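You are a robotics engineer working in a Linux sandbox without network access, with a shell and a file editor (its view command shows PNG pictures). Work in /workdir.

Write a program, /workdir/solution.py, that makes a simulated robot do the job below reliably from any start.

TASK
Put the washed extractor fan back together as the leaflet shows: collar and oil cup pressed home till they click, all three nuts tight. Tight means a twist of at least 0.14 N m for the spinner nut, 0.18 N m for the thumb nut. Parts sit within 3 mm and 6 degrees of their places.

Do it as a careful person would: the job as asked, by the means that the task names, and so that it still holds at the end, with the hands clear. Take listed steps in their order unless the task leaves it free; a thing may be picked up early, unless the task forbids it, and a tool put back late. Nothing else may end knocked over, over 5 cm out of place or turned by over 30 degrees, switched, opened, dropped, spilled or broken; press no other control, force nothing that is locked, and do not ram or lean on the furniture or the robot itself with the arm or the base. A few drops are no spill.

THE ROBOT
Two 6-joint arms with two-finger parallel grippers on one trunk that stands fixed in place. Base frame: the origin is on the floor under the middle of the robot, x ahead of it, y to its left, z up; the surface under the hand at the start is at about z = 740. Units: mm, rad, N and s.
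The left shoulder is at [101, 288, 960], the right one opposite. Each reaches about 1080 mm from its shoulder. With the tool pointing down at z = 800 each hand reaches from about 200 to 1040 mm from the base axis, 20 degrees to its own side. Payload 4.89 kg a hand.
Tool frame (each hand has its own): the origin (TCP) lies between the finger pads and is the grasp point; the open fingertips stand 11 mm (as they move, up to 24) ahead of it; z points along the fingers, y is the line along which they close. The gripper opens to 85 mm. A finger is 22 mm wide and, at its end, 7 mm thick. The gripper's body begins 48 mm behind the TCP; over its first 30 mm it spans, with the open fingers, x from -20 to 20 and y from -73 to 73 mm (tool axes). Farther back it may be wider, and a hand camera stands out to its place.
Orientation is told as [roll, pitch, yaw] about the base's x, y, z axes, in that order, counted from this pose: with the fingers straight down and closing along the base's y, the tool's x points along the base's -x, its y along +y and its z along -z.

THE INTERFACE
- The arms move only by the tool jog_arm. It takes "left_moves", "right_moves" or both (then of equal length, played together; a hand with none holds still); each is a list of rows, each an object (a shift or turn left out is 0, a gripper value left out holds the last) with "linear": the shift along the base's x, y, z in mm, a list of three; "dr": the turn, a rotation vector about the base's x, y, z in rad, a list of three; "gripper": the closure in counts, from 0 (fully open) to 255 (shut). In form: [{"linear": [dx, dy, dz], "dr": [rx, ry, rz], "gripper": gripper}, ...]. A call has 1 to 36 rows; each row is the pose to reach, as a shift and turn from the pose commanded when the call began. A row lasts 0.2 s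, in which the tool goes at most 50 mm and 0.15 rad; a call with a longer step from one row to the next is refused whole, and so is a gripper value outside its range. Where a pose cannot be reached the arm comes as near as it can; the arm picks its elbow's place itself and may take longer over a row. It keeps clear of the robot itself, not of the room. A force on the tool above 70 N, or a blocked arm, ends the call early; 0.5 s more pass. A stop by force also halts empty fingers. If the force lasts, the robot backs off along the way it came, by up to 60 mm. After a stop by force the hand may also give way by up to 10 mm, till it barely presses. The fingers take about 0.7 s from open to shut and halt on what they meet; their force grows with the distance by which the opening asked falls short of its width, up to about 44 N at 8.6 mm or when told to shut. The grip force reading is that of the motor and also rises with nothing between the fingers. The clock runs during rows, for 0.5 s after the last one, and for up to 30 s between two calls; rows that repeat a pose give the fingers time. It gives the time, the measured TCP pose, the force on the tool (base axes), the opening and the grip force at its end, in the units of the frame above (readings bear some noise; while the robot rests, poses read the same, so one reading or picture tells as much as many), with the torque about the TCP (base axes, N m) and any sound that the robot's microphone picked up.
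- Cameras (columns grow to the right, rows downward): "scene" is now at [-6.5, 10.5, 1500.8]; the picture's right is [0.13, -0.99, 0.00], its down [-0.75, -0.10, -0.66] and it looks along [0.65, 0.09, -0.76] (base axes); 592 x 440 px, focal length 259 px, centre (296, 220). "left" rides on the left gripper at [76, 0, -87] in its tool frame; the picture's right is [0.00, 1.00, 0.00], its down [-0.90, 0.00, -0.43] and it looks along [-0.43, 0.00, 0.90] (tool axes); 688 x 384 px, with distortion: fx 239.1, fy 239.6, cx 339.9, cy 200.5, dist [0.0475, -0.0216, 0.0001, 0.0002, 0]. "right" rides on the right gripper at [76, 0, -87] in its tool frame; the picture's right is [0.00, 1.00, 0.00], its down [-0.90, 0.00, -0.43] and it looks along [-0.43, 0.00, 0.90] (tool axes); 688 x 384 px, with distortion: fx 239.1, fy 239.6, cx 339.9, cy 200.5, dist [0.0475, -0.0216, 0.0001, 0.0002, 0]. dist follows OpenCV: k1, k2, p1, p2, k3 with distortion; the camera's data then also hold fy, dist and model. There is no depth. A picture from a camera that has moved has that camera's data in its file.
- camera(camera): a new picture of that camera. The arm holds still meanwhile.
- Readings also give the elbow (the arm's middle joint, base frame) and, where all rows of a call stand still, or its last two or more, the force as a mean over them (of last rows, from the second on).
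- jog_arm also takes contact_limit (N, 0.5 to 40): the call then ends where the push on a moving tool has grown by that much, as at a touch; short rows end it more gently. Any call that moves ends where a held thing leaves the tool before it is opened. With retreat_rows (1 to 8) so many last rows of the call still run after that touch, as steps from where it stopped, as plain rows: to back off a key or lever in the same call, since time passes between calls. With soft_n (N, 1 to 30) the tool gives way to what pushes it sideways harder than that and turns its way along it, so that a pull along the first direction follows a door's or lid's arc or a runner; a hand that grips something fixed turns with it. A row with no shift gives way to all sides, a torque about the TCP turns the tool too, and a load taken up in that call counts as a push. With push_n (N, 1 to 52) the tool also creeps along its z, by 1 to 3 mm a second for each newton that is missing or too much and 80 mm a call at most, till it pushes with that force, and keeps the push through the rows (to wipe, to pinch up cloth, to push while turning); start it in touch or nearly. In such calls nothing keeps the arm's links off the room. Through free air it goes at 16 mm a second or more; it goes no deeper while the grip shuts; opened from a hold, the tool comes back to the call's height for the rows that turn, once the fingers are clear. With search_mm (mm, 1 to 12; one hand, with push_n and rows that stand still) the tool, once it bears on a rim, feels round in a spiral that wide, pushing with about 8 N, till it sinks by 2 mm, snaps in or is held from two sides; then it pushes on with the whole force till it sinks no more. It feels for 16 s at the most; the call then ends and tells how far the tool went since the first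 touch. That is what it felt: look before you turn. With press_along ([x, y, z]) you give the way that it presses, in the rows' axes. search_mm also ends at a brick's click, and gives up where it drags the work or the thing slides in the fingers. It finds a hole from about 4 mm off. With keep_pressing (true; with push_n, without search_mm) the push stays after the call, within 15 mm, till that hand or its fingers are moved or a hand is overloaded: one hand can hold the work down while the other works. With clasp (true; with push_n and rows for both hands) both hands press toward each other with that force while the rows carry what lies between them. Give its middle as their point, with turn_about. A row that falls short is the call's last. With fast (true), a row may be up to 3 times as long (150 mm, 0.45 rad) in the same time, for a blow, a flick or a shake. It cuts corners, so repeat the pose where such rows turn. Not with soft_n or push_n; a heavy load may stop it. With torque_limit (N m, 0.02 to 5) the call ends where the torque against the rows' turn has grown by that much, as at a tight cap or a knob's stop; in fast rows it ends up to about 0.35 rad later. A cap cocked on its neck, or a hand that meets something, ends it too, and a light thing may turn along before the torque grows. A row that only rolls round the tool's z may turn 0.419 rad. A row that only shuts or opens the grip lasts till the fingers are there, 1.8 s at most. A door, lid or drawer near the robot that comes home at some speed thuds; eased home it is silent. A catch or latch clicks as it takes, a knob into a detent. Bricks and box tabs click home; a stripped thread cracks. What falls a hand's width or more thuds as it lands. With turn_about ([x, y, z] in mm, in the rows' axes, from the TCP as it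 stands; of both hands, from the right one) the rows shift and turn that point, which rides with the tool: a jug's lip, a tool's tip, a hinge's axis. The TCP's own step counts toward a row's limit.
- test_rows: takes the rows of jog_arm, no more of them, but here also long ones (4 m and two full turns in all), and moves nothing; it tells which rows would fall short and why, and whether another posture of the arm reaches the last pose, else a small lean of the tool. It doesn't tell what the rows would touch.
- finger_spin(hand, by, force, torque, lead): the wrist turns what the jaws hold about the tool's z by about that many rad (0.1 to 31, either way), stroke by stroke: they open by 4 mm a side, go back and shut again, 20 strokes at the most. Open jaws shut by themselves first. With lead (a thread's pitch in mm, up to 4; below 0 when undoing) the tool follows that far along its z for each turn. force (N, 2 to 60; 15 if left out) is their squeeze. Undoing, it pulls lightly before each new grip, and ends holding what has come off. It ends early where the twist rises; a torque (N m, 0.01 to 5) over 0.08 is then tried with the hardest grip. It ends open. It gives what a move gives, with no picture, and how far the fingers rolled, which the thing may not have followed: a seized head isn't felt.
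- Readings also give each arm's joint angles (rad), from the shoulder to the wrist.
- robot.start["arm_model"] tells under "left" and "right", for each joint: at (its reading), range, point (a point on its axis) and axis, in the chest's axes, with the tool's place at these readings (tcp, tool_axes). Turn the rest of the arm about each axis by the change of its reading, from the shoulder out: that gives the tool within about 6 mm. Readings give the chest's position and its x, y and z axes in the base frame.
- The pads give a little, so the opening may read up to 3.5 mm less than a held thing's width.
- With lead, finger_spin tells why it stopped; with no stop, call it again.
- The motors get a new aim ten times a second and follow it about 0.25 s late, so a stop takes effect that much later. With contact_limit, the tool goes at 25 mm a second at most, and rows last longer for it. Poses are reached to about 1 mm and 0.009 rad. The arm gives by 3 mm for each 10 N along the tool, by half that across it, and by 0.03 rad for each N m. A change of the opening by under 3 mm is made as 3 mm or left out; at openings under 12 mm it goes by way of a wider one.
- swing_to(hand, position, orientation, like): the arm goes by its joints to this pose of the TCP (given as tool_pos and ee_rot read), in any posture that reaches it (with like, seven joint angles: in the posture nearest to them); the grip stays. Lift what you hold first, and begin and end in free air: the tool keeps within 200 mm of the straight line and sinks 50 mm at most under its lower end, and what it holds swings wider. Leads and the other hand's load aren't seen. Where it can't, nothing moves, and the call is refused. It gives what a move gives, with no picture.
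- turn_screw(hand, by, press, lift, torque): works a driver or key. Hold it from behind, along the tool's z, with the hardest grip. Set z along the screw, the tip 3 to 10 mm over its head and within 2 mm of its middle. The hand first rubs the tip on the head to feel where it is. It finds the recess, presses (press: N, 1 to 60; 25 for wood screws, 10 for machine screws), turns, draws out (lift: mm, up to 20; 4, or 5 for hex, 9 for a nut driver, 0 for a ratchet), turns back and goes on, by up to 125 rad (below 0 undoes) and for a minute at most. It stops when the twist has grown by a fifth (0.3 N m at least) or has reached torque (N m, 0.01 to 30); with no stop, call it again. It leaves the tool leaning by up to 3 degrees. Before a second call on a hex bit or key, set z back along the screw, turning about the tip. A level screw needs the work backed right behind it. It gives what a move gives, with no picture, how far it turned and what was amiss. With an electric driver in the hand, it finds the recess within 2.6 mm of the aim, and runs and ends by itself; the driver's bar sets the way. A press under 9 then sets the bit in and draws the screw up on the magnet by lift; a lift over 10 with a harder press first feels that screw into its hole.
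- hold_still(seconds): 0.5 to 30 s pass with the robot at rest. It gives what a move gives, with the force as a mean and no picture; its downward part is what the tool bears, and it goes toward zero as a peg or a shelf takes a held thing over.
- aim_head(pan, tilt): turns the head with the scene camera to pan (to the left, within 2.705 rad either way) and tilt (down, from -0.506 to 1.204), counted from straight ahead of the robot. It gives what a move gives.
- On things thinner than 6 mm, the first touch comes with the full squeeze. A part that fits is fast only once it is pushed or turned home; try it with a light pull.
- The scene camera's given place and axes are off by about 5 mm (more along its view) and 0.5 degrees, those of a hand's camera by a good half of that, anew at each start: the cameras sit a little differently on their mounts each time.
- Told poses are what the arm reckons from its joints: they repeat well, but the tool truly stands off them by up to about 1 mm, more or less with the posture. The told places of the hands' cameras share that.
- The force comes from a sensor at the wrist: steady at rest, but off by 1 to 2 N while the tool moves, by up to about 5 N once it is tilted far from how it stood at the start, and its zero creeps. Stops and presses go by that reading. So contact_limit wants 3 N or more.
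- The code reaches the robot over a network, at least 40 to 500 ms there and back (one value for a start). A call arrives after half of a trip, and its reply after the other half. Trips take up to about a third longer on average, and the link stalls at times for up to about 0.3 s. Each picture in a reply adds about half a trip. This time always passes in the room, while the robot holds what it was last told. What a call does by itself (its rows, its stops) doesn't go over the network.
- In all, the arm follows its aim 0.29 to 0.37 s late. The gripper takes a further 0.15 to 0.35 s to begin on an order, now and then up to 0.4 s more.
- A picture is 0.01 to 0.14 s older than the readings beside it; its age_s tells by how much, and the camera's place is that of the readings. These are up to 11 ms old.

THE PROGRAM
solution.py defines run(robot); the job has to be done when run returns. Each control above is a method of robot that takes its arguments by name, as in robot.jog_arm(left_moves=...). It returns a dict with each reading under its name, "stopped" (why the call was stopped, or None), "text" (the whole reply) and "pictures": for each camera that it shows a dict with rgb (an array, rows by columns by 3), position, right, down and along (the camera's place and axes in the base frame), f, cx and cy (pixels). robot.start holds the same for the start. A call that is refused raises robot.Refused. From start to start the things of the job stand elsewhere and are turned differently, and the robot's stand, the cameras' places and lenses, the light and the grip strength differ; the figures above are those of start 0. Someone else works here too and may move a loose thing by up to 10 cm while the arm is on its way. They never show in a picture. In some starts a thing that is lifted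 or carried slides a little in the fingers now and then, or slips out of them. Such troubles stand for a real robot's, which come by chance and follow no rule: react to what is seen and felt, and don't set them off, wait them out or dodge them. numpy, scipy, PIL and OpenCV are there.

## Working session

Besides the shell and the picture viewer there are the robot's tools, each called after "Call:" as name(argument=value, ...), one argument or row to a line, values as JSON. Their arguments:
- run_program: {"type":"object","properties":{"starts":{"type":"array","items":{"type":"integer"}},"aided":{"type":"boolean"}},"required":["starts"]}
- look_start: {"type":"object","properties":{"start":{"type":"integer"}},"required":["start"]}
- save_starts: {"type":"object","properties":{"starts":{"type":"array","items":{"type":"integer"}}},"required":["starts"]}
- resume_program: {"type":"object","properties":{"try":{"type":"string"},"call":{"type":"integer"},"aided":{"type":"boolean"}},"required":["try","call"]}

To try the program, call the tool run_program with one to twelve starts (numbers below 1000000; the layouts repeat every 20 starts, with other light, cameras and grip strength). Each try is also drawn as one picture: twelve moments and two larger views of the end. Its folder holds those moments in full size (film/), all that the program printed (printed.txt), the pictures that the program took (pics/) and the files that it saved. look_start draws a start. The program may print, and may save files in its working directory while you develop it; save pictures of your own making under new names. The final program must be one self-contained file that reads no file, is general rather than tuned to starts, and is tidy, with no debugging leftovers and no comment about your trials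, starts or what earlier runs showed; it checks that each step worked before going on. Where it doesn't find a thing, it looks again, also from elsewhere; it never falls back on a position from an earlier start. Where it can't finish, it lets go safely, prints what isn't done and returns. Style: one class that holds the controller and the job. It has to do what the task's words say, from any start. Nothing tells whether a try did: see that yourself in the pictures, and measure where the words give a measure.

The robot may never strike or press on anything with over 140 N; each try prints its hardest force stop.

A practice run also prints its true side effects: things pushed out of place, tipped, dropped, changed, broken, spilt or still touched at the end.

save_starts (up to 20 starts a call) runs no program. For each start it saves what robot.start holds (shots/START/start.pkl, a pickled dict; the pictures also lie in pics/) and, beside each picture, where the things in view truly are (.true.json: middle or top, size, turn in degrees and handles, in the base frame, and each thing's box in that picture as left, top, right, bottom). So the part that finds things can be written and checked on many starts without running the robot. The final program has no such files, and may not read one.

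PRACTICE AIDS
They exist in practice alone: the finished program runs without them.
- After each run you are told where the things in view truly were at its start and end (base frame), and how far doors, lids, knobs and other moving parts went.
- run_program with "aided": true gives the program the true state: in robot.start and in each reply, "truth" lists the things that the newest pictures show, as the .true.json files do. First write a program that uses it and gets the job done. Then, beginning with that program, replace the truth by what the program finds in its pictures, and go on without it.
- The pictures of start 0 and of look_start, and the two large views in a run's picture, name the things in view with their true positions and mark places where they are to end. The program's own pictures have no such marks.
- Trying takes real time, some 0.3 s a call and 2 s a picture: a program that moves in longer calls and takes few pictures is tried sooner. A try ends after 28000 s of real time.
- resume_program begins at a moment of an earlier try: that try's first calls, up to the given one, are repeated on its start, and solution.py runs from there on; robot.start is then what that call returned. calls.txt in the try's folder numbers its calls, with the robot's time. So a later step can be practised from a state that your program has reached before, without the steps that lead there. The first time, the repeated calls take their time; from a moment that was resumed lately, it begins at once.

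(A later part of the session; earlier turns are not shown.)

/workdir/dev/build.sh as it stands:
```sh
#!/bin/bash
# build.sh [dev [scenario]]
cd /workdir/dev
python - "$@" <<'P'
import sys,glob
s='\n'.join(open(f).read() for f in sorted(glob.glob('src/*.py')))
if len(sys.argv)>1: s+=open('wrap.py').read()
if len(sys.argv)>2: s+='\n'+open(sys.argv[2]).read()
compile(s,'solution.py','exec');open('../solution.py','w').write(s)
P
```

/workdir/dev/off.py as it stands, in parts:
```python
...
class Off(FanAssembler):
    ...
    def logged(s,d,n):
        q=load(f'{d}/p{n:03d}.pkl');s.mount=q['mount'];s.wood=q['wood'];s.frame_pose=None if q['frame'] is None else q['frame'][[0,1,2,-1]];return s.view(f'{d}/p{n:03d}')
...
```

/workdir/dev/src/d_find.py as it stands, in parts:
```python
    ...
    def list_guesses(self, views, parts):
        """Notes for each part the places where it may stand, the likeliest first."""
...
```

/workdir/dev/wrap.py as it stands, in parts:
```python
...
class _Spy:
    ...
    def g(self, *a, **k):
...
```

```bash
cd /workdir/runs/026_start3; grep -E "^(1244|1245|1246|1247|1266|1267|1268|1269) " all.txt | cut -c1-330; sed -n '/#262 p69/,/#281 p75/p' log.txt | cut -c1-240; sed -n 523,530p log.txt | cut -c1-240
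```

```text
1244 jog_arm {}  [  0.1 284.   -0.2] 2710.5 right [609.2, 54.4, 945.6] [-0.005, 0.002, -0.003] [-0.5, -0.5, 0.5] [0.1, -0.1, -0.04] 84.8 [0.527, 0.606, 0.0, 1.281, 1.881, 1.574, 0.532] None None
1246 jog_arm {}  [-357.6  205.7  -35.5] 2714.5 right [292.3, 235.4, 913.7] [-0.002, -0.002, 0.003] [-0.3, -0.3, 0.5] [0.09, -0.07, -0.04] 44.8 [1.037, 0.562, 0.0, 1.44, 2.002, 1.573, 1.033] None None
1247 jog_arm {}  [] 2715.7 right [292.8, 235.2, 913.9] [0.0, 0.0, 0.003] [-0.5, -0.2, 0.4] [0.06, -0.08, -0.05] 44.8 [1.035, 0.562, 0.0, 1.442, 2.004, 1.571, 1.031] None None
1266 jog_arm {}  [-317.   181.4  -35. ] 2741.4 right [291.7, 235.6, 910.2] [-0.004, 0.0, -0.002] [-1.2, 0.3, -0.1] [-0.01, -0.21, -0.06] 44.8 [1.038, 0.565, 0.0, 1.443, 2.007, 1.573, 1.038] None None
1268 jog_arm {}  [-41.   24.3  -0.1] 2743.8 right [292.0, 235.5, 910.3] [-0.002, 0.0, -0.002] [-1.4, 0.2, 0.4] [0.02, -0.22, -0.05] 44.8 [1.037, 0.565, 0.0, 1.443, 2.007, 1.573, 1.038] None None
1269 jog_arm {}  [] 2745.1 right [291.9, 235.5, 910.3] [-0.002, 0.0, -0.002] [-1.4, 0.3, 0.0] [0.01, -0.22, -0.05] 44.8 [1.037, 0.565, 0.0, 1.443, 2.007, 1.573, 1.038] None None
   #262 p69 t692 examine l (oil cup) -> (oil cup [381.9 254.9 740.  165. ]) 
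   #262 p69 t692 spot l (oil cup) -> (oil cup [381.9 254.9 740.  165. ])  TRUTH [([381.0, 255.0, 755.0], 91)]
   #263 p69 t692 grip_plan l (oil cup) -> (-0.26 -5.00) 
      #265 jog_arm t702 {'contact_limit': 6} [377.8, 255.8, 805.5] [0.0, 0.003, -0.264] F [0.5, -0.6, 0.2] w 48.3 None None 
   #266 p70 t702 refine l (view oil cup) -> [382.5 255.4 740.  165. ] s 0.69 fr 0.00 in [  5.    0.5 -65.4] err [1.5 0.4 7. ] yaw -87.0 tilt 91
      #267 jog_arm t705 {'contact_limit': 6} [377.8, 257.0, 781.5] [-0.003, -0.007, -0.263] F [0.3, 0.0, 0.8] w 48.3 stopped in row 9 (left hand): touch None 
   #267 p70 t705 take l (oil cup) -> False 
   #272 p71 t711 measure_frame l (left) -> None [635.2  54.6 740.  280.4] err [0.2 0.6]
   #281 p75 t729 examine l (oil cup) -> (oil cup [381.8 254.9 740.  165. ]) 
   #1268 p355 spot (thumb nut [293.2 235.3 740.    0. ]) RAISED the right hand fell short of its aim
   #1268 p355 fetch (thumb nut [-90. -90.]) RAISED the right hand fell short of its aim
   #1270 p355 t2747 recover r (thumb nut) -> None 
   #1274 p356 t2751 measure_frame r (right) -> None [635.2  53.8 740.  280.6] err [ 0.2 -0.2]
   #1280 p358 t2760 seen_on r (thumb nut) -> [530.2 125.8 804.5   0. ]  TRUTH [([740.0, -18.0, 815.0], 0), ([252.0, 263.0, 750.0], 180)]
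      #1281 jog_arm t2765 {'contact_limit': 6} [529.6, 125.6, 831.9] [0.001, -0.002, 0.805] F [-1.0, 0.0, 0.5] w 44.8 None None 
   #1284 p358 t2770 recover r (thumb nut) -> None 
   #1288 p359 t2774 measure_frame r (right) -> None [635.5  53.9 740.  280.6] err [ 0.5 -0.1]
```

```bash
cd /workdir/runs; for d in $(ls -d */ | tr -d /); do if [ -f $d/printed.txt ]; then grep -H -E "EVENT" $d/printed.txt | grep -v "thud None" | cut -c1-200; fi; done | head -50
```

```text
018_start2/printed.txt:EVENT 68 125.0 None stopped in row 5 (right hand): the held thing left the tool; the commanded pose  [596.7, 94.6, 810.4]
018_start6/printed.txt:EVENT 63 140.5 None stopped in row 5 (right hand): the held thing left the tool; the commanded pose  [727.1, -33.3, 810.2]
018_start6/printed.txt:EVENT 178 473.3 None stopped in row 12 (right hand): the held thing left the tool; the commanded pose [640.5, -119.2, 854.2]
018_start9/printed.txt:EVENT 66 136.0 None stopped in row 4 (right hand): the held thing left the tool; the commanded pose  [724.2, 24.5, 810.6]
018_start9/printed.txt:EVENT 259 570.9 None stopped in row 5 (right hand): the held thing left the tool; the commanded pose  [579.0, 182.7, 905.2]
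024_start2/printed.txt:EVENT 269 569.3 None stopped in row 6 (right hand): the held thing left the tool; the commanded pose  [518.0, 0.0, 854.3]
025_start19/printed.txt:EVENT 82 188.7 None stopped in row 4 (right hand): the held thing left the tool; the commanded pose  [739.0, -332.9, 881.1]
025_start19/printed.txt:EVENT 112 241.6 thud stopped in row 5 (right hand): the held thing left the tool; the commanded pose  [584.3, -333.1, 882.4]
025_start7/printed.txt:EVENT 60 138.3 None stopped in row 6 (right hand): the held thing left the tool; the commanded pose  [604.3, 43.5, 809.7]
```

```bash
cd /workdir/runs; ls -d */ | tr -d / | tr '\n' ' '; echo; for d in $(ls -d */ | tr -d /); do if [ -f $d/printed.txt ]; then grep -H -E "Mishap|Stopped" $d/printed.txt | grep -v "forced slip" | cut -c1-200; fi; done | head -70
```

```text
002_start0 003_start0 004_start0 005_start0 006_start0 007_start0 009_start11 009_start13 009_start14 009_start17 009_start18 009_start19 009_start2 009_start5 009_start8 010_start1 010_start3 010_start7 011_start10 011_start2 011_start4 011_start5 011_start6 011_start8 011_start9 012_start5 013_start1 014_start1 015_start1 016_start0 016_start1 016_start2 016_start3 016_start4 016_start5 017_start0 018_start2 018_start3 018_start6 018_start7 018_start8 018_start9 019_start4 019_start9 020_start5 020_start9 021_start5 022_start2 022_start3 022_start7 023_start7 024_start19 024_start2 024_start3 024_start7 025_start12 025_start19 025_start3 025_start7 026_start12 026_start3 026_start7 
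018_start2/printed.txt:Mishap: the fingers missed the propeller.
018_start9/printed.txt:Mishap: stopped in row 5 (right hand): the held thing left the tool; the commanded pose is now the measured one.
018_start9/printed.txt:Mishap: the thumb nut was not found.
018_start9/printed.txt:Mishap: the thumb nut was not found.
018_start9/printed.txt:Mishap: the thumb nut was not found.
018_start9/printed.txt:Mishap: the thumb nut was not found.
018_start9/printed.txt:Mishap: the thumb nut was not found.
018_start9/printed.txt:Stopped: the thumb nut could not be put on. Not done: thumb nut
022_start2/printed.txt:Mishap: the collar could not be picked up.
022_start2/printed.txt:Mishap: the collar could not be picked up.
022_start2/printed.txt:Mishap: the collar could not be picked up.
022_start2/printed.txt:Mishap: the collar could not be picked up.
022_start2/printed.txt:Stopped: the collar could not be put on. Not done: collar, propeller, spinner nut, oil cup, guard, thumb nut, thumb nut
022_start3/printed.txt:Mishap: the fingers missed the thumb nut.
022_start3/printed.txt:Mishap: stopped in row 7 (right hand): the force on the tool passed its limit at 70 N (the readings are from after the stop); the commanded pose is now the measured one.
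022_start3/printed.txt:Mishap: the right hand fell short of its aim.
022_start3/printed.txt:Mishap: the right hand fell short of its aim.
022_start3/printed.txt:Stopped: the thumb nut could not be put on. Not done: thumb nut
022_start7/printed.txt:Mishap: the left hand fell short of its aim.
022_start7/printed.txt:Mishap: the left hand fell short of its aim.
022_start7/printed.txt:Mishap: the left hand fell short of its aim.
022_start7/printed.txt:Mishap: the left hand fell short of its aim.
022_start7/printed.txt:Mishap: the left hand fell short of its aim.
022_start7/printed.txt:Stopped: the oil cup could not be put on. Not done: oil cup, guard, thumb nut, thumb nut
024_start19/printed.txt:Mishap: stopped in row 4 (right hand): the arm was blocked (forearm on something outside); the commanded pose is now the measured one.
024_start19/printed.txt:Mishap: stopped in row 3 (right hand): the arm was blocked (forearm on something outside); the commanded pose is now the measured one.
024_start19/printed.txt:Mishap: the right hand fell short of its aim.
024_start19/printed.txt:Mishap: the right hand fell short of its aim.
024_start19/printed.txt:Stopped: the right hand fell short of its aim. Not done: spinner nut, oil cup, guard, thumb nut, thumb nut
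024_start3/printed.txt:Mishap: the right hand fell short of its aim.
024_start3/printed.txt:Mishap: the right hand fell short of its aim.
024_start3/printed.txt:Mishap: the right hand fell short of its aim.
024_start3/printed.txt:Mishap: the right hand fell short of its aim.
024_start3/printed.txt:Stopped: the thumb nut could not be put on. Not done: thumb nut, thumb nut
024_start7/printed.txt:Mishap: the thumb nut could not be picked up.
024_start7/printed.txt:Mishap: the thumb nut could not be picked up.
024_start7/printed.txt:Mishap: the thumb nut could not be picked up.
024_start7/printed.txt:Mishap: the thumb nut could not be picked up.
024_start7/printed.txt:Stopped: the thumb nut could not be put on. Not done: thumb nut
025_start12/printed.txt:Mishap: the fingers missed the spinner nut.
025_start12/printed.txt:Mishap: the fingers missed the spinner nut.
025_start12/printed.txt:Mishap: the fingers missed the spinner nut.
025_start12/printed.txt:Mishap: the fingers missed the spinner nut.
025_start12/printed.txt:Stopped: the spinner nut could not be put on. Not done: spinner nut, oil cup, guard, thumb nut, thumb nut
025_start19/printed.txt:Mishap: stopped in row 4 (right hand): the held thing left the tool; the commanded pose is now the measured one.
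025_start19/printed.txt:Mishap: stopped in row 5 (right hand): the held thing left the tool; the commanded pose is now the measured one.
025_start3/printed.txt:Mishap: the spinner nut could not be picked up.
025_start3/printed.txt:Mishap: the spinner nut could not be picked up.
025_start3/printed.txt:Mishap: the spinner nut could not be picked up.
025_start3/printed.txt:Mishap: the spinner nut could not be picked up.
025_start3/printed.txt:Stopped: the spinner nut could not be put on. Not done: spinner nut, oil cup, guard, thumb nut, thumb nut
025_start7/printed.txt:Mishap: the fingers missed the spinner nut.
025_start7/printed.txt:Mishap: the fingers missed the spinner nut.
025_start7/printed.txt:Mishap: the fingers missed the spinner nut.
025_start7/printed.txt:Mishap: the fingers missed the spinner nut.
025_start7/printed.txt:Stopped: the spinner nut could not be put on. Not done: spinner nut, oil cup, guard, thumb nut, thumb nut
026_start12/printed.txt:Mishap: the oil cup could not be picked up.
026_start12/printed.txt:Mishap: the oil cup could not be picked up.
026_start12/printed.txt:Mishap: the oil cup could not be picked up.
026_start12/printed.txt:Mishap: the oil cup could not be picked up.
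026_start12/printed.txt:Stopped: the oil cup could not be put on. Not done: oil cup, guard, thumb nut, thumb nut
026_start3/printed.txt:Mishap: the oil cup could not be picked up.
026_start3/printed.txt:Mishap: the oil cup could not be picked up.
026_start3/printed.txt:Mishap: the right hand fell short of its aim.
026_start3/printed.txt:Mishap: the right hand fell short of its aim.
026_start3/printed.txt:Mishap: the fingers missed the thumb nut.
026_start3/printed.txt:Mishap: the right hand fell short of its aim.
026_start3/printed.txt:Mishap: the right hand fell short of its aim.
026_start3/printed.txt:Stopped: the thumb nut could not be put on. Not done: thumb nut
```

```bash
cd /workdir/dev; ./build.sh dev
```

```text
(no output)
```

Call:
run_program(
  starts=[30,31,32,33,34,35,36,37,38,39],
  aided=true,
)

```text
start 30: the program ran to its end; ended at 996 s after 301 calls; force stops 0; side effects: none; picture: runs/027_start30/film.png
truly, at the start (base frame, mm): fan frame middle [657.0, -50.0, 785.0], turned -90.0 degrees; fan propeller middle [613.0, -361.0, 756.0], turned -172.0 degrees; fan guard middle [736.0, 289.0, 774.0], turned 68.0 degrees; shaft collar middle [478.0, 46.0, 746.0], turned -130.0 degrees; spinner nut middle [512.0, -86.0, 753.0], turned 169.0 degrees; oil cup middle [527.0, -245.0, 755.0], turned -157.0 degrees; thumb nut middle [723.0, 102.0, 750.0], turned 90.0 degrees; thumb nut middle [419.0, 156.0, 750.0], turned 36.0 degrees; brass nut middle [637.0, 460.0, 749.0], turned -90.0 degrees; brass nut middle [557.0, 460.0, 749.0], turned -90.0 degrees; cross bar middle [597.0, 530.0, 748.0], turned 0.0 degrees; radish round middle [472.0, 646.0, 757.0], turned -90.0 degrees
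truly, at the end (base frame, mm): fan frame middle [656.0, -50.0, 785.0], turned -90.0 degrees; fan propeller middle [656.0, -53.0, 802.0], turned -172.0 degrees; fan guard middle [656.0, -49.0, 834.0], turned 90.0 degrees; spinner nut middle [656.0, -50.0, 831.0], turned 175.0 degrees; oil cup middle [569.0, -137.0, 815.0], turned -163.0 degrees; thumb nut middle [566.0, 40.0, 815.0], turned 151.0 degrees; thumb nut middle [746.0, -140.0, 815.0], turned 14.0 degrees; chestnut dish middle [562.0, -540.0, 758.0], turned -50.0 degrees; brass nut middle [557.0, 460.0, 749.0], turned -90.0 degrees; radish round middle [472.0, 646.0, 757.0], turned -90.0 degrees; omelette dish middle [562.0, -625.0, 758.0], turned 110.0 degrees; cross bar middle [597.0, 530.0, 748.0], turned 0.0 degrees; lotus root dish middle [647.0, -540.0, 758.0], turned -170.0 degrees; brass nut middle [637.0, 460.0, 749.0], turned -90.0 degrees; roe dish middle [647.0, -625.0, 758.0], turned -130.0 degrees; fish cake dish middle [562.0, -710.0, 758.0], turned 30.0 degrees
EVENT 168 470.1 thud stopped in row 1 (left hand): the held thing left the tool; the commanded pose i [657.6, 261.0, 930.8]
Mishap: stopped in row 1 (left hand): the held thing left the tool; the commanded pose is now the measured one.

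start 31: the program did not end by itself; ended at 52 s after 28 calls; force stops 0; side effects: none; picture: runs/027_start31/film.png
truly, at the start (base frame, mm): fan frame middle [583.0, -3.0, 785.0], turned -91.0 degrees; fan propeller middle [700.0, -327.0, 756.0], turned 99.0 degrees; fan guard middle [715.0, 295.0, 774.0], turned -164.0 degrees; shaft collar middle [417.0, -208.0, 746.0], turned -63.0 degrees; spinner nut middle [571.0, -266.0, 753.0], turned -10.0 degrees; oil cup middle [622.0, -192.0, 755.0], turned -21.0 degrees; thumb nut middle [421.0, 48.0, 750.0], turned -102.0 degrees; thumb nut middle [585.0, 137.0, 750.0], turned 92.0 degrees; brass nut middle [587.0, 510.0, 749.0], turned -90.0 degrees; brass nut middle [507.0, 510.0, 749.0], turned -90.0 degrees; chestnut dish middle [512.0, -490.0, 758.0], turned -50.0 degrees; lotus root dish middle [597.0, -490.0, 758.0], turned -170.0 degrees; leaflet middle [891.0, -60.0, 873.0], turned -90.0 degrees
truly, at the end (base frame, mm): fan frame middle [583.0, -3.0, 785.0], turned -91.0 degrees; fan propeller middle [700.0, -327.0, 756.0], turned 99.0 degrees; fan guard middle [715.0, 295.0, 774.0], turned -164.0 degrees; shaft collar middle [417.0, -208.0, 746.0], turned -63.0 degrees; spinner nut middle [571.0, -266.0, 753.0], turned -10.0 degrees; oil cup middle [622.0, -192.0, 755.0], turned -21.0 degrees; thumb nut middle [421.0, 48.0, 750.0], turned -102.0 degrees; thumb nut middle [585.0, 137.0, 750.0], turned 92.0 degrees; brass nut middle [507.0, 510.0, 749.0], turned -90.0 degrees; cross bar middle [547.0, 580.0, 748.0], turned 0.0 degrees; brass nut middle [587.0, 510.0, 749.0], turned -90.0 degrees; radish round middle [422.0, 696.0, 757.0], turned -90.0 degrees; leaflet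 middle [891.0, -60.0, 873.0], turned -90.0 degrees; press tub middle [547.0, 770.0, 799.0], turned -90.0 degrees; small cutting board middle [422.0, 770.0, 743.0], turned -90.0 degrees; pressing plate middle [675.0, 770.0, 760.0], turned -90.0 degrees

start 32: the program did not end by itself; ended at 52 s after 28 calls; force stops 0; side effects: none; picture: runs/027_start32/film.png
truly, at the start (base frame, mm): fan frame middle [634.0, -3.0, 785.0], turned 6.0 degrees; fan propeller middle [680.0, -273.0, 756.0], turned -126.0 degrees; fan guard middle [658.0, 240.0, 774.0], turned -178.0 degrees; shaft collar middle [378.0, -81.0, 746.0], turned -178.0 degrees; spinner nut middle [429.0, -120.0, 753.0], turned -78.0 degrees; oil cup middle [427.0, -281.0, 755.0], turned -34.0 degrees; thumb nut middle [371.0, 259.0, 750.0], turned -94.0 degrees; thumb nut middle [325.0, 143.0, 750.0], turned 56.0 degrees; leaflet middle [899.0, -150.0, 873.0], turned -90.0 degrees; brass nut middle [507.0, 460.0, 749.0], turned -90.0 degrees; brass nut middle [587.0, 460.0, 749.0], turned -90.0 degrees; cross bar middle [547.0, 530.0, 748.0], turned 0.0 degrees; prawn dish middle [682.0, -540.0, 758.0], turned 70.0 degrees; lotus root dish middle [597.0, -540.0, 758.0], turned -170.0 degrees; radish round middle [422.0, 646.0, 757.0], turned -90.0 degrees; chestnut dish middle [512.0, -540.0, 758.0], turned -50.0 degrees
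truly, at the end (base frame, mm): fan frame middle [634.0, -3.0, 785.0], turned 6.0 degrees; fan propeller middle [680.0, -273.0, 756.0], turned -126.0 degrees; fan guard middle [658.0, 240.0, 774.0], turned -178.0 degrees; shaft collar middle [378.0, -81.0, 746.0], turned -178.0 degrees; spinner nut middle [429.0, -120.0, 753.0], turned -78.0 degrees; oil cup middle [427.0, -281.0, 755.0], turned -34.0 degrees; thumb nut middle [371.0, 259.0, 750.0], turned -94.0 degrees; thumb nut middle [325.0, 143.0, 750.0], turned 56.0 degrees; brass nut middle [507.0, 460.0, 749.0], turned -90.0 degrees; cross bar middle [547.0, 530.0, 748.0], turned 0.0 degrees; brass nut middle [587.0, 460.0, 749.0], turned -90.0 degrees; radish round middle [422.0, 646.0, 757.0], turned -90.0 degrees; press tub middle [547.0, 720.0, 799.0], turned -90.0 degrees; small cutting board middle [422.0, 720.0, 743.0], turned -90.0 degrees; leaflet middle [899.0, -150.0, 873.0], turned -90.0 degrees; pressing plate middle [675.0, 720.0, 760.0], turned -90.0 degrees

start 33: the program ran to its end; ended at 975 s after 312 calls; force stops 0; side effects: none; picture: runs/027_start33/film.png
truly, at the start (base frame, mm): fan frame middle [595.0, 4.0, 785.0], turned 58.0 degrees; fan propeller middle [790.0, -235.0, 756.0], turned -90.0 degrees; fan guard middle [768.0, 315.0, 774.0], turned 59.0 degrees; shaft collar middle [796.0, -18.0, 746.0], turned -138.0 degrees; spinner nut middle [615.0, -376.0, 753.0], turned -14.0 degrees; oil cup middle [604.0, -255.0, 755.0], turned -25.0 degrees; thumb nut middle [372.0, 198.0, 750.0], turned 2.0 degrees; thumb nut middle [485.0, 215.0, 750.0], turned 168.0 degrees; lotus root dish middle [697.0, -490.0, 758.0], turned -170.0 degrees;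 chestnut dish middle [612.0, -490.0, 758.0], turned -50.0 degrees; prawn dish middle [782.0, -490.0, 758.0], turned 70.0 degrees; brass nut middle [687.0, 510.0, 749.0], turned -90.0 degrees; brass nut middle [607.0, 510.0, 749.0], turned -90.0 degrees; roe dish middle [697.0, -575.0, 758.0], turned -130.0 degrees; omelette dish middle [612.0, -575.0, 758.0], turned 110.0 degrees; pea dish middle [782.0, -575.0, 758.0], turned -10.0 degrees
truly, at the end (base frame, mm): fan frame middle [595.0, 3.0, 785.0], turned 58.0 degrees; fan propeller middle [598.0, 3.0, 802.0], turned -90.0 degrees; fan guard middle [595.0, 3.0, 834.0], turned 58.0 degrees; shaft collar middle [595.0, 3.0, 780.0], turned -137.0 degrees; spinner nut middle [595.0, 3.0, 831.0], turned -7.0 degrees; oil cup middle [715.0, 32.0, 815.0], turned -21.0 degrees; thumb nut middle [624.0, -121.0, 815.0], turned -9.0 degrees; thumb nut middle [566.0, 127.0, 815.0], turned 144.0 degrees; chestnut dish middle [612.0, -490.0, 758.0], turned -50.0 degrees; brass nut middle [607.0, 510.0, 749.0], turned -90.0 degrees; omelette dish middle [612.0, -575.0, 758.0], turned 110.0 degrees; radish round middle [522.0, 696.0, 757.0], turned -90.0 degrees; cross bar middle [647.0, 580.0, 748.0], turned 0.0 degrees; fish cake dish middle [612.0, -660.0, 758.0], turned 30.0 degrees; brass nut middle [687.0, 510.0, 749.0], turned -90.0 degrees; lotus root dish middle [697.0, -490.0, 758.0], turned -170.0 degrees
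Mishap: the frame is not where it was.

start 34: the program ran to its end; ended at 930 s after 250 calls; force stops 0; side effects: none; picture: runs/027_start34/film.png
truly, at the start (base frame, mm): fan frame middle [684.0, 87.0, 785.0], turned -93.0 degrees; fan propeller middle [699.0, -207.0, 756.0], turned 124.0 degrees; fan guard middle [764.0, 424.0, 774.0], turned -164.0 degrees; shaft collar middle [863.0, -10.0, 746.0], turned -82.0 degrees; spinner nut middle [484.0, 48.0, 753.0], turned 141.0 degrees; oil cup middle [536.0, 231.0, 755.0], turned 15.0 degrees; thumb nut middle [736.0, 241.0, 750.0], turned -144.0 degrees; thumb nut middle [836.0, 238.0, 750.0], turned -78.0 degrees; brass nut middle [607.0, 610.0, 749.0], turned -90.0 degrees; brass nut middle [687.0, 610.0, 749.0], turned -90.0 degrees; cross bar middle [647.0, 680.0, 748.0], turned 0.0 degrees
truly, at the end (base frame, mm): fan frame middle [683.0, 87.0, 785.0], turned -93.0 degrees; fan propeller middle [681.0, 86.0, 802.0], turned 124.0 degrees; fan guard middle [682.0, 87.0, 834.0], turned -93.0 degrees; shaft collar middle [683.0, 87.0, 780.0], turned -80.0 degrees; spinner nut middle [683.0, 87.0, 831.0], turned 148.0 degrees; oil cup middle [592.0, 5.0, 815.0], turned 15.0 degrees; thumb nut middle [768.0, -7.0, 815.0], turned -109.0 degrees; thumb nut middle [598.0, 182.0, 815.0], turned -95.0 degrees; fish cake dish middle [612.0, -560.0, 758.0], turned 30.0 degrees; omelette dish middle [612.0, -475.0, 758.0], turned 110.0 degrees; brass nut middle [607.0, 610.0, 749.0], turned -90.0 degrees; chestnut dish middle [612.0, -390.0, 758.0], turned -50.0 degrees; bean dish middle [697.0, -560.0, 758.0], turned -90.0 degrees; roe dish middle [697.0, -475.0, 758.0],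 turned -130.0 degrees; brass nut middle [687.0, 610.0, 749.0], turned -90.0 degrees; cross bar middle [647.0, 680.0, 748.0], turned 0.0 degrees
EVENT 58 131.2 None stopped in row 5 (right hand): the held thing left the tool; the commanded pose  [684.2, 87.0, 810.1]

start 35: the program did not end by itself; ended at 60 s after 27 calls; force stops 0; side effects: none; picture: runs/027_start35/film.png
truly, at the start (base frame, mm): fan frame middle [668.0, -78.0, 785.0], turned -7.0 degrees; fan propeller middle [761.0, -346.0, 756.0], turned -107.0 degrees; fan guard middle [817.0, 188.0, 774.0], turned 12.0 degrees; shaft collar middle [690.0, -490.0, 746.0], turned 62.0 degrees; spinner nut middle [572.0, -346.0, 753.0], turned 105.0 degrees; oil cup middle [495.0, -320.0, 755.0], turned -2.0 degrees; thumb nut middle [394.0, -8.0, 750.0], turned 51.0 degrees; thumb nut middle [599.0, 228.0, 750.0], turned -79.0 degrees; chestnut dish middle [612.0, -590.0, 758.0], turned -50.0 degrees; lotus root dish middle [697.0, -590.0, 758.0], turned -170.0 degrees; brass nut middle [607.0, 410.0, 749.0], turned -90.0 degrees; omelette dish middle [612.0, -675.0, 758.0], turned 110.0 degrees; prawn dish middle [782.0, -590.0, 758.0], turned 70.0 degrees
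truly, at the end (base frame, mm): fan frame middle [668.0, -78.0, 785.0], turned -7.0 degrees; fan propeller middle [761.0, -346.0, 756.0], turned -107.0 degrees; fan guard middle [817.0, 188.0, 774.0], turned 12.0 degrees; shaft collar middle [690.0, -490.0, 746.0], turned 62.0 degrees; spinner nut middle [572.0, -346.0, 753.0], turned 105.0 degrees; oil cup middle [495.0, -320.0, 755.0], turned -2.0 degrees; thumb nut middle [394.0, -8.0, 750.0], turned 51.0 degrees; thumb nut middle [599.0, 228.0, 750.0], turned -79.0 degrees; radish round middle [522.0, 596.0, 757.0], turned -90.0 degrees; brass nut middle [607.0, 410.0, 749.0], turned -90.0 degrees; small cutting board middle [522.0, 670.0, 743.0], turned -90.0 degrees; cross bar middle [647.0, 480.0, 748.0], turned 0.0 degrees; press tub middle [647.0, 670.0, 799.0], turned -90.0 degrees; brass nut middle [687.0, 410.0, 749.0], turned -90.0 degrees; leaflet middle [989.0, -192.0, 873.0], turned -88.0 degrees; pressing plate middle [775.0, 670.0, 760.0], turned -90.0 degrees

start 36: the program ran to its end; ended at 910 s after 255 calls; force stops 0; side effects: none; picture: runs/027_start36/film.png
truly, at the start (base frame, mm): fan frame middle [771.0, 57.0, 785.0], turned -85.0 degrees; fan propeller middle [834.0, -201.0, 756.0], turned 2.0 degrees; fan guard middle [838.0, 384.0, 774.0], turned 34.0 degrees; shaft collar middle [590.0, -43.0, 746.0], turned 144.0 degrees; spinner nut middle [708.0, -184.0, 753.0], turned 143.0 degrees; oil cup middle [537.0, -76.0, 755.0], turned -83.0 degrees; thumb nut middle [651.0, 228.0, 750.0], turned 61.0 degrees; thumb nut middle [528.0, 157.0, 750.0], turned -144.0 degrees; brass nut middle [657.0, 560.0, 749.0], turned -90.0 degrees; brass nut middle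 [737.0, 560.0, 749.0], turned -90.0 degrees; cross bar middle [697.0, 630.0, 748.0], turned 0.0 degrees
truly, at the end (base frame, mm): fan frame middle [770.0, 56.0, 785.0], turned -85.0 degrees; fan propeller middle [770.0, 59.0, 802.0], turned 2.0 degrees; fan guard middle [771.0, 56.0, 834.0], turned 95.0 degrees; spinner nut middle [770.0, 56.0, 831.0], turned 142.0 degrees; oil cup middle [691.0, -39.0, 815.0], turned -71.0 degrees; thumb nut middle [672.0, 137.0, 815.0], turned 47.0 degrees; thumb nut middle [868.0, -25.0, 815.0], turned -166.0 degrees; omelette dish middle [662.0, -525.0, 758.0], turned 110.0 degrees; brass nut middle [657.0, 560.0, 749.0], turned -90.0 degrees; chestnut dish middle [662.0, -440.0, 758.0], turned -50.0 degrees; fish cake dish middle [662.0, -610.0, 758.0], turned 30.0 degrees; radish round middle [572.0, 746.0, 757.0], turned -90.0 degrees; cross bar middle [697.0, 630.0, 748.0], turned 0.0 degrees; brass nut middle [737.0, 560.0, 749.0], turned -90.0 degrees; roe dish middle [747.0, -525.0, 758.0], turned -130.0 degrees; lotus root dish middle [747.0, -440.0, 758.0], turned -170.0 degrees

start 37: the program ran to its end; ended at 930 s after 251 calls; force stops 0; side effects: none; picture: runs/027_start37/film.png
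truly, at the start (base frame, mm): fan frame middle [633.0, -44.0, 785.0], turned -80.0 degrees; fan propeller middle [668.0, -390.0, 756.0], turned 37.0 degrees; fan guard middle [763.0, 241.0, 774.0], turned 13.0 degrees; shaft collar middle [511.0, -216.0, 746.0], turned 164.0 degrees; spinner nut middle [517.0, -396.0, 753.0], turned -30.0 degrees; oil cup middle [460.0, -160.0, 755.0], turned 151.0 degrees; thumb nut middle [579.0, 160.0, 750.0], turned -167.0 degrees; thumb nut middle [466.0, 91.0, 750.0], turned 75.0 degrees; leaflet middle [883.0, -115.0, 873.0], turned -90.0 degrees; brass nut middle [507.0, 460.0, 749.0], turned -90.0 degrees; brass nut middle [587.0, 460.0, 749.0], turned -90.0 degrees; prawn dish middle [682.0, -540.0, 758.0], turned 70.0 degrees; lotus root dish middle [597.0, -540.0, 758.0], turned -170.0 degrees
truly, at the end (base frame, mm): fan frame middle [632.0, -44.0, 785.0], turned -80.0 degrees; fan propeller middle [631.0, -41.0, 802.0], turned 37.0 degrees; fan guard middle [632.0, -44.0, 834.0], turned 100.0 degrees; spinner nut middle [632.0, -44.0, 831.0], turned -19.0 degrees; oil cup middle [562.0, -145.0, 815.0], turned 151.0 degrees; thumb nut middle [528.0, 29.0, 815.0], turned 175.0 degrees; thumb nut middle [736.0, -117.0, 815.0], turned 54.0 degrees; chestnut dish middle [512.0, -540.0, 758.0], turned -50.0 degrees; brass nut middle [507.0, 460.0, 749.0], turned -90.0 degrees; cross bar middle [547.0, 530.0, 748.0], turned 0.0 degrees; omelette dish middle [512.0, -625.0, 758.0], turned 110.0 degrees; lotus root dish middle [597.0, -540.0, 758.0], turned -170.0 degrees; brass nut middle [587.0, 460.0, 749.0], turned -90.0 degrees; radish round middle [422.0, 646.0, 757.0], turned -90.0 degrees; roe dish middle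 [597.0, -625.0, 758.0], turned -130.0 degrees; fish cake dish middle [512.0, -710.0, 758.0], turned 30.0 degrees

start 38: the program ran to its end; ended at 913 s after 238 calls; force stops 0; side effects: none; picture: runs/027_start38/film.png
truly, at the start (base frame, mm): fan frame middle [580.0, -134.0, 785.0], turned -107.0 degrees; fan propeller middle [677.0, -396.0, 756.0], turned 178.0 degrees; fan guard middle [644.0, 151.0, 774.0], turned 105.0 degrees; shaft collar middle [537.0, -385.0, 746.0], turned 95.0 degrees; spinner nut middle [454.0, -401.0, 753.0], turned 123.0 degrees; oil cup middle [286.0, -215.0, 755.0], turned -140.0 degrees; thumb nut middle [393.0, 143.0, 750.0], turned 101.0 degrees; thumb nut middle [392.0, 191.0, 750.0], turned -166.0 degrees; chestnut dish middle [512.0, -590.0, 758.0], turned -50.0 degrees; brass nut middle [587.0, 410.0, 749.0], turned -90.0 degrees; brass nut middle [507.0, 410.0, 749.0], turned -90.0 degrees; lotus root dish middle [597.0, -590.0, 758.0], turned -170.0 degrees; prawn dish middle [682.0, -590.0, 758.0], turned 70.0 degrees; cross bar middle [547.0, 480.0, 748.0], turned 0.0 degrees; omelette dish middle [512.0, -675.0, 758.0], turned 110.0 degrees; leaflet middle [876.0, -208.0, 873.0], turned -87.0 degrees
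truly, at the end (base frame, mm): fan frame middle [579.0, -134.0, 785.0], turned -107.0 degrees; fan propeller middle [579.0, -137.0, 802.0], turned 178.0 degrees; fan guard middle [579.0, -134.0, 834.0], turned 73.0 degrees; spinner nut middle [579.0, -134.0, 831.0], turned 130.0 degrees; oil cup middle [470.0, -191.0, 815.0], turned -140.0 degrees; thumb nut middle [520.0, -21.0, 815.0], turned 82.0 degrees; thumb nut middle [639.0, -246.0, 815.0], turned -133.0 degrees; chestnut dish middle [512.0, -590.0, 758.0], turned -50.0 degrees; radish round middle [422.0, 596.0, 757.0], turned -90.0 degrees; cross bar middle [547.0, 480.0, 748.0], turned 0.0 degrees; brass nut middle [507.0, 410.0, 749.0], turned -90.0 degrees; lotus root dish middle [597.0, -590.0, 758.0], turned -170.0 degrees; omelette dish middle [512.0, -675.0, 758.0], turned 110.0 degrees; press tub middle [547.0, 670.0, 799.0], turned -90.0 degrees; brass nut middle [587.0, 410.0, 749.0], turned -90.0 degrees; small cutting board middle [422.0, 670.0, 743.0], turned -90.0 degrees

start 39: the program did not end by itself; ended at 57 s after 30 calls; force stops 0; side effects: none; picture: runs/027_start39/film.png
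truly, at the start (base frame, mm): fan frame middle [449.0, -139.0, 785.0], turned 171.0 degrees; fan propeller middle [741.0, -334.0, 756.0], turned -90.0 degrees; fan guard middle [623.0, 184.0, 774.0], turned 173.0 degrees; shaft collar middle [634.0, -266.0, 746.0], turned 111.0 degrees; spinner nut middle [522.0, -410.0, 753.0], turned -155.0 degrees; oil cup middle [746.0, -184.0, 755.0], turned -82.0 degrees; thumb nut middle [471.0, 65.0, 750.0], turned -137.0 degrees; thumb nut middle [729.0, -110.0, 750.0], turned 149.0 degrees; chestnut dish middle [562.0, -590.0, 758.0], turned -50.0 degrees; lotus root dish middle [647.0, -590.0, 758.0], turned -170.0 degrees; omelette dish middle [562.0, -675.0, 758.0], turned 110.0 degrees; prawn dish middle [732.0, -590.0, 758.0], turned 70.0 degrees
truly, at the end (base frame, mm): fan frame middle [449.0, -139.0, 785.0], turned 171.0 degrees; fan propeller middle [741.0, -334.0, 756.0], turned -90.0 degrees; fan guard middle [623.0, 184.0, 774.0], turned 173.0 degrees; shaft collar middle [634.0, -266.0, 746.0], turned 111.0 degrees; spinner nut middle [522.0, -410.0, 753.0], turned -155.0 degrees; oil cup middle [746.0, -184.0, 755.0], turned -82.0 degrees; thumb nut middle [471.0, 65.0, 750.0], turned -137.0 degrees; thumb nut middle [729.0, -110.0, 750.0], turned 149.0 degrees; radish round middle [472.0, 596.0, 757.0], turned -90.0 degrees; cross bar middle [597.0, 480.0, 748.0], turned 0.0 degrees; brass nut middle [557.0, 410.0, 749.0], turned -90.0 degrees; small cutting board middle [472.0, 670.0, 743.0], turned -90.0 degrees; press tub middle [597.0, 670.0, 799.0], turned -90.0 degrees; brass nut middle [637.0, 410.0, 749.0], turned -90.0 degrees; pressing plate middle [725.0, 670.0, 760.0], turned -90.0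 degrees
```

```bash
cd /workdir/runs; for s in 31 32 35 39; do echo == $s; cat 027_start$s/printed.txt | tail -5; tail -3 027_start$s/log.txt | cut -c1-200; tail -2 027_start$s/calls.txt | cut -c1-200; done; free -m; nproc; cat /sys/fs/cgroup/memory.max /sys/fs/cgroup/memory.peak /sys/fs/cgroup/memory.events 2>/dev/null; grep -h cpu 027_start3[0-9]/log.txt
```

```text
== 31
   #10 p4 t16 find_frame r () -> (view view view view) 
   #20 p7 t36 measure_frame l (left) -> None [583.2  -2.6 740.  269. ] err [0.2 0.4]
   #28 p10 t52 measure_frame r (right) -> None [583.7  -2.  740.  268.8] err [0.7 1. ]
27 51.5 s jog_arm
28 51.6 s camera
== 32
   #10 p4 t16 find_frame r () -> (view view view view) 
   #20 p7 t36 measure_frame l (left) -> None [634.6  -3.2 740.    5.7] err [ 0.6 -0.2]
   #28 p10 t52 measure_frame r (right) -> None [635.1  -3.8 740.    6.4] err [ 1.1 -0.8]
27 52.3 s jog_arm
28 52.4 s camera
== 35
   #10 p4 t19 find_frame r () -> (view view view view) 
   #19 p7 t40 measure_frame l (left) -> None [668.4 -78.  740.   -6.9] err [0.4 0. ]
   #27 p10 t59 measure_frame r (right) -> None [669.5 -77.8 740.   -7. ] err [1.5 0.2]
26 59.1 s jog_arm
27 59.5 s camera
== 39
   #10 p4 t16 find_frame r () -> (view view view view) 
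   #20 p7 t38 measure_frame l (left) -> None [ 449.2 -139.1  740.   170.6] err [ 0.2 -0.1]
   #30 p10 t57 measure_frame r (right) -> None [ 449.9 -139.1  740.   170.8] err [ 0.9 -0.1]
29 57.0 s jog_arm
30 57.2 s camera
               total        used        free      shared  buff/cache   available
Mem:            3984         362        2855          13         999        3622
Swap:              0           0           0
2
cpu 35.152510138000004
cpu 34.008213573
cpu 26.859051134
cpu 27.81625407
cpu 33.537488481
cpu 34.177618459
```

```bash
cd /workdir/dev; dmesg 2>/dev/null | grep -i -E "oom|killed" | tail -5; cat off.py
```

```text
import sys,pickle,glob,time,numpy as np,cv2
np.set_printoptions(suppress=True,linewidth=220,precision=2)
src=''.join(open(f).read()+('\n' if 'a_head' not in f else '') for f in sorted(glob.glob('/workdir/dev/src/*.py')))
ns={};exec(src,ns);globals().update({k:v for k,v in ns.items() if not k.startswith('__')})
def load(f): return pickle.load(open(f,'rb'))
class Off(FanAssembler):
    def __init__(s):
        s.robot=s;s.wood={};s.offset={};s.mounted=[];s.not_collar=[];s.mount={h:np.zeros(6) for h in('left','right')};s.frame_pose=None;s.describe()
    def camera(s,camera): return {'pictures':{camera:s.d['pic']}}
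    def reading(s,n): return s.w if n=='grip_width' else np.zeros(3)
    def view(s,f,w=85):
        s.d=load(f+'.pkl');s.w=s.d.get('w',w);s.hand=s.d['hand'];v=s.look();v.truth=s.d['truth'];v.rgb=s.d['pic']['rgb'];return v
    def logged(s,d,n):
        q=load(f'{d}/p{n:03d}.pkl');s.mount=q['mount'];s.wood=q['wood'];s.frame_pose=None if q['frame'] is None else q['frame'][[0,1,2,-1]];return s.view(f'{d}/p{n:03d}')
    def things(s): return {'fan frame':s.frame,'shaft collar':s.collar,'fan propeller':s.propeller,'spinner nut':s.spinner,'oil cup':s.cup,'fan guard':s.guard,'thumb nut':s.thumb_nut}
    def draw(s,v,outline,pose,k=3,half=60):
        im=cv2.resize(v.rgb,None,fx=k,fy=k,interpolation=cv2.INTER_CUBIC);p,n,ok=s.trace(v,outline,pose[None])
        for u in p[ok]: cv2.circle(im,tuple((((u+.5)*k-.5)*16).astype(int).tolist()),14,(255,0,0),-1,cv2.LINE_AA,4)
        u=(np.clip(p[0].mean(0),0,[687,383])*k).astype(int);h=half*k
        return np.pad(im,((h,h),(h,h),(0,0)))[u[1]:u[1]+2*h,u[0]:u[0]+2*h][::-1,::-1,::-1].copy()
def sheet(ims,nc,f='/tmp/a.png'):
    ims=list(ims)
    while len(ims)%nc: ims.append(np.zeros_like(ims[0]))
    cv2.imwrite(f,np.vstack([np.hstack(ims[i:i+nc]) for i in range(0,len(ims),nc)]))
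```

```bash
cd /workdir/dev; sed -i 's/s.not_collar=\[\];/s.not_collar=[];s.first_views=[];s.first_places=[];/' off.py; cat > /tmp/mem.py <<'E'
import sys;sys.path.insert(0,'/workdir/dev')
from off import *
import resource
o=Off();d='/workdir/runs/027_start31'
V=[o.logged(d,n) for n in (1,2,3,4)];o.logged(d,10)
print('before',resource.getrusage(0).ru_maxrss//1024);t=time.process_time()
o.list_guesses(V,o.parts)
print('after',resource.getrusage(0).ru_maxrss//1024,time.process_time()-t)
for p in o.parts: print(p.name,[g[:2].tolist() for g in p.guesses])
E
python /tmp/mem.py
```

```text
before 164
after 1058 25.404285305000002
collar [[417.5, -207.5], [585.0, 137.5], [422.5, 50.0]]
propeller []
spinner nut [[572.5, -265.0]]
oil cup [[625.0, -192.5]]
guard [[715.0, 297.5]]
thumb nut [[422.5, 50.0], [587.5, 135.0], [417.5, -202.5]]
```

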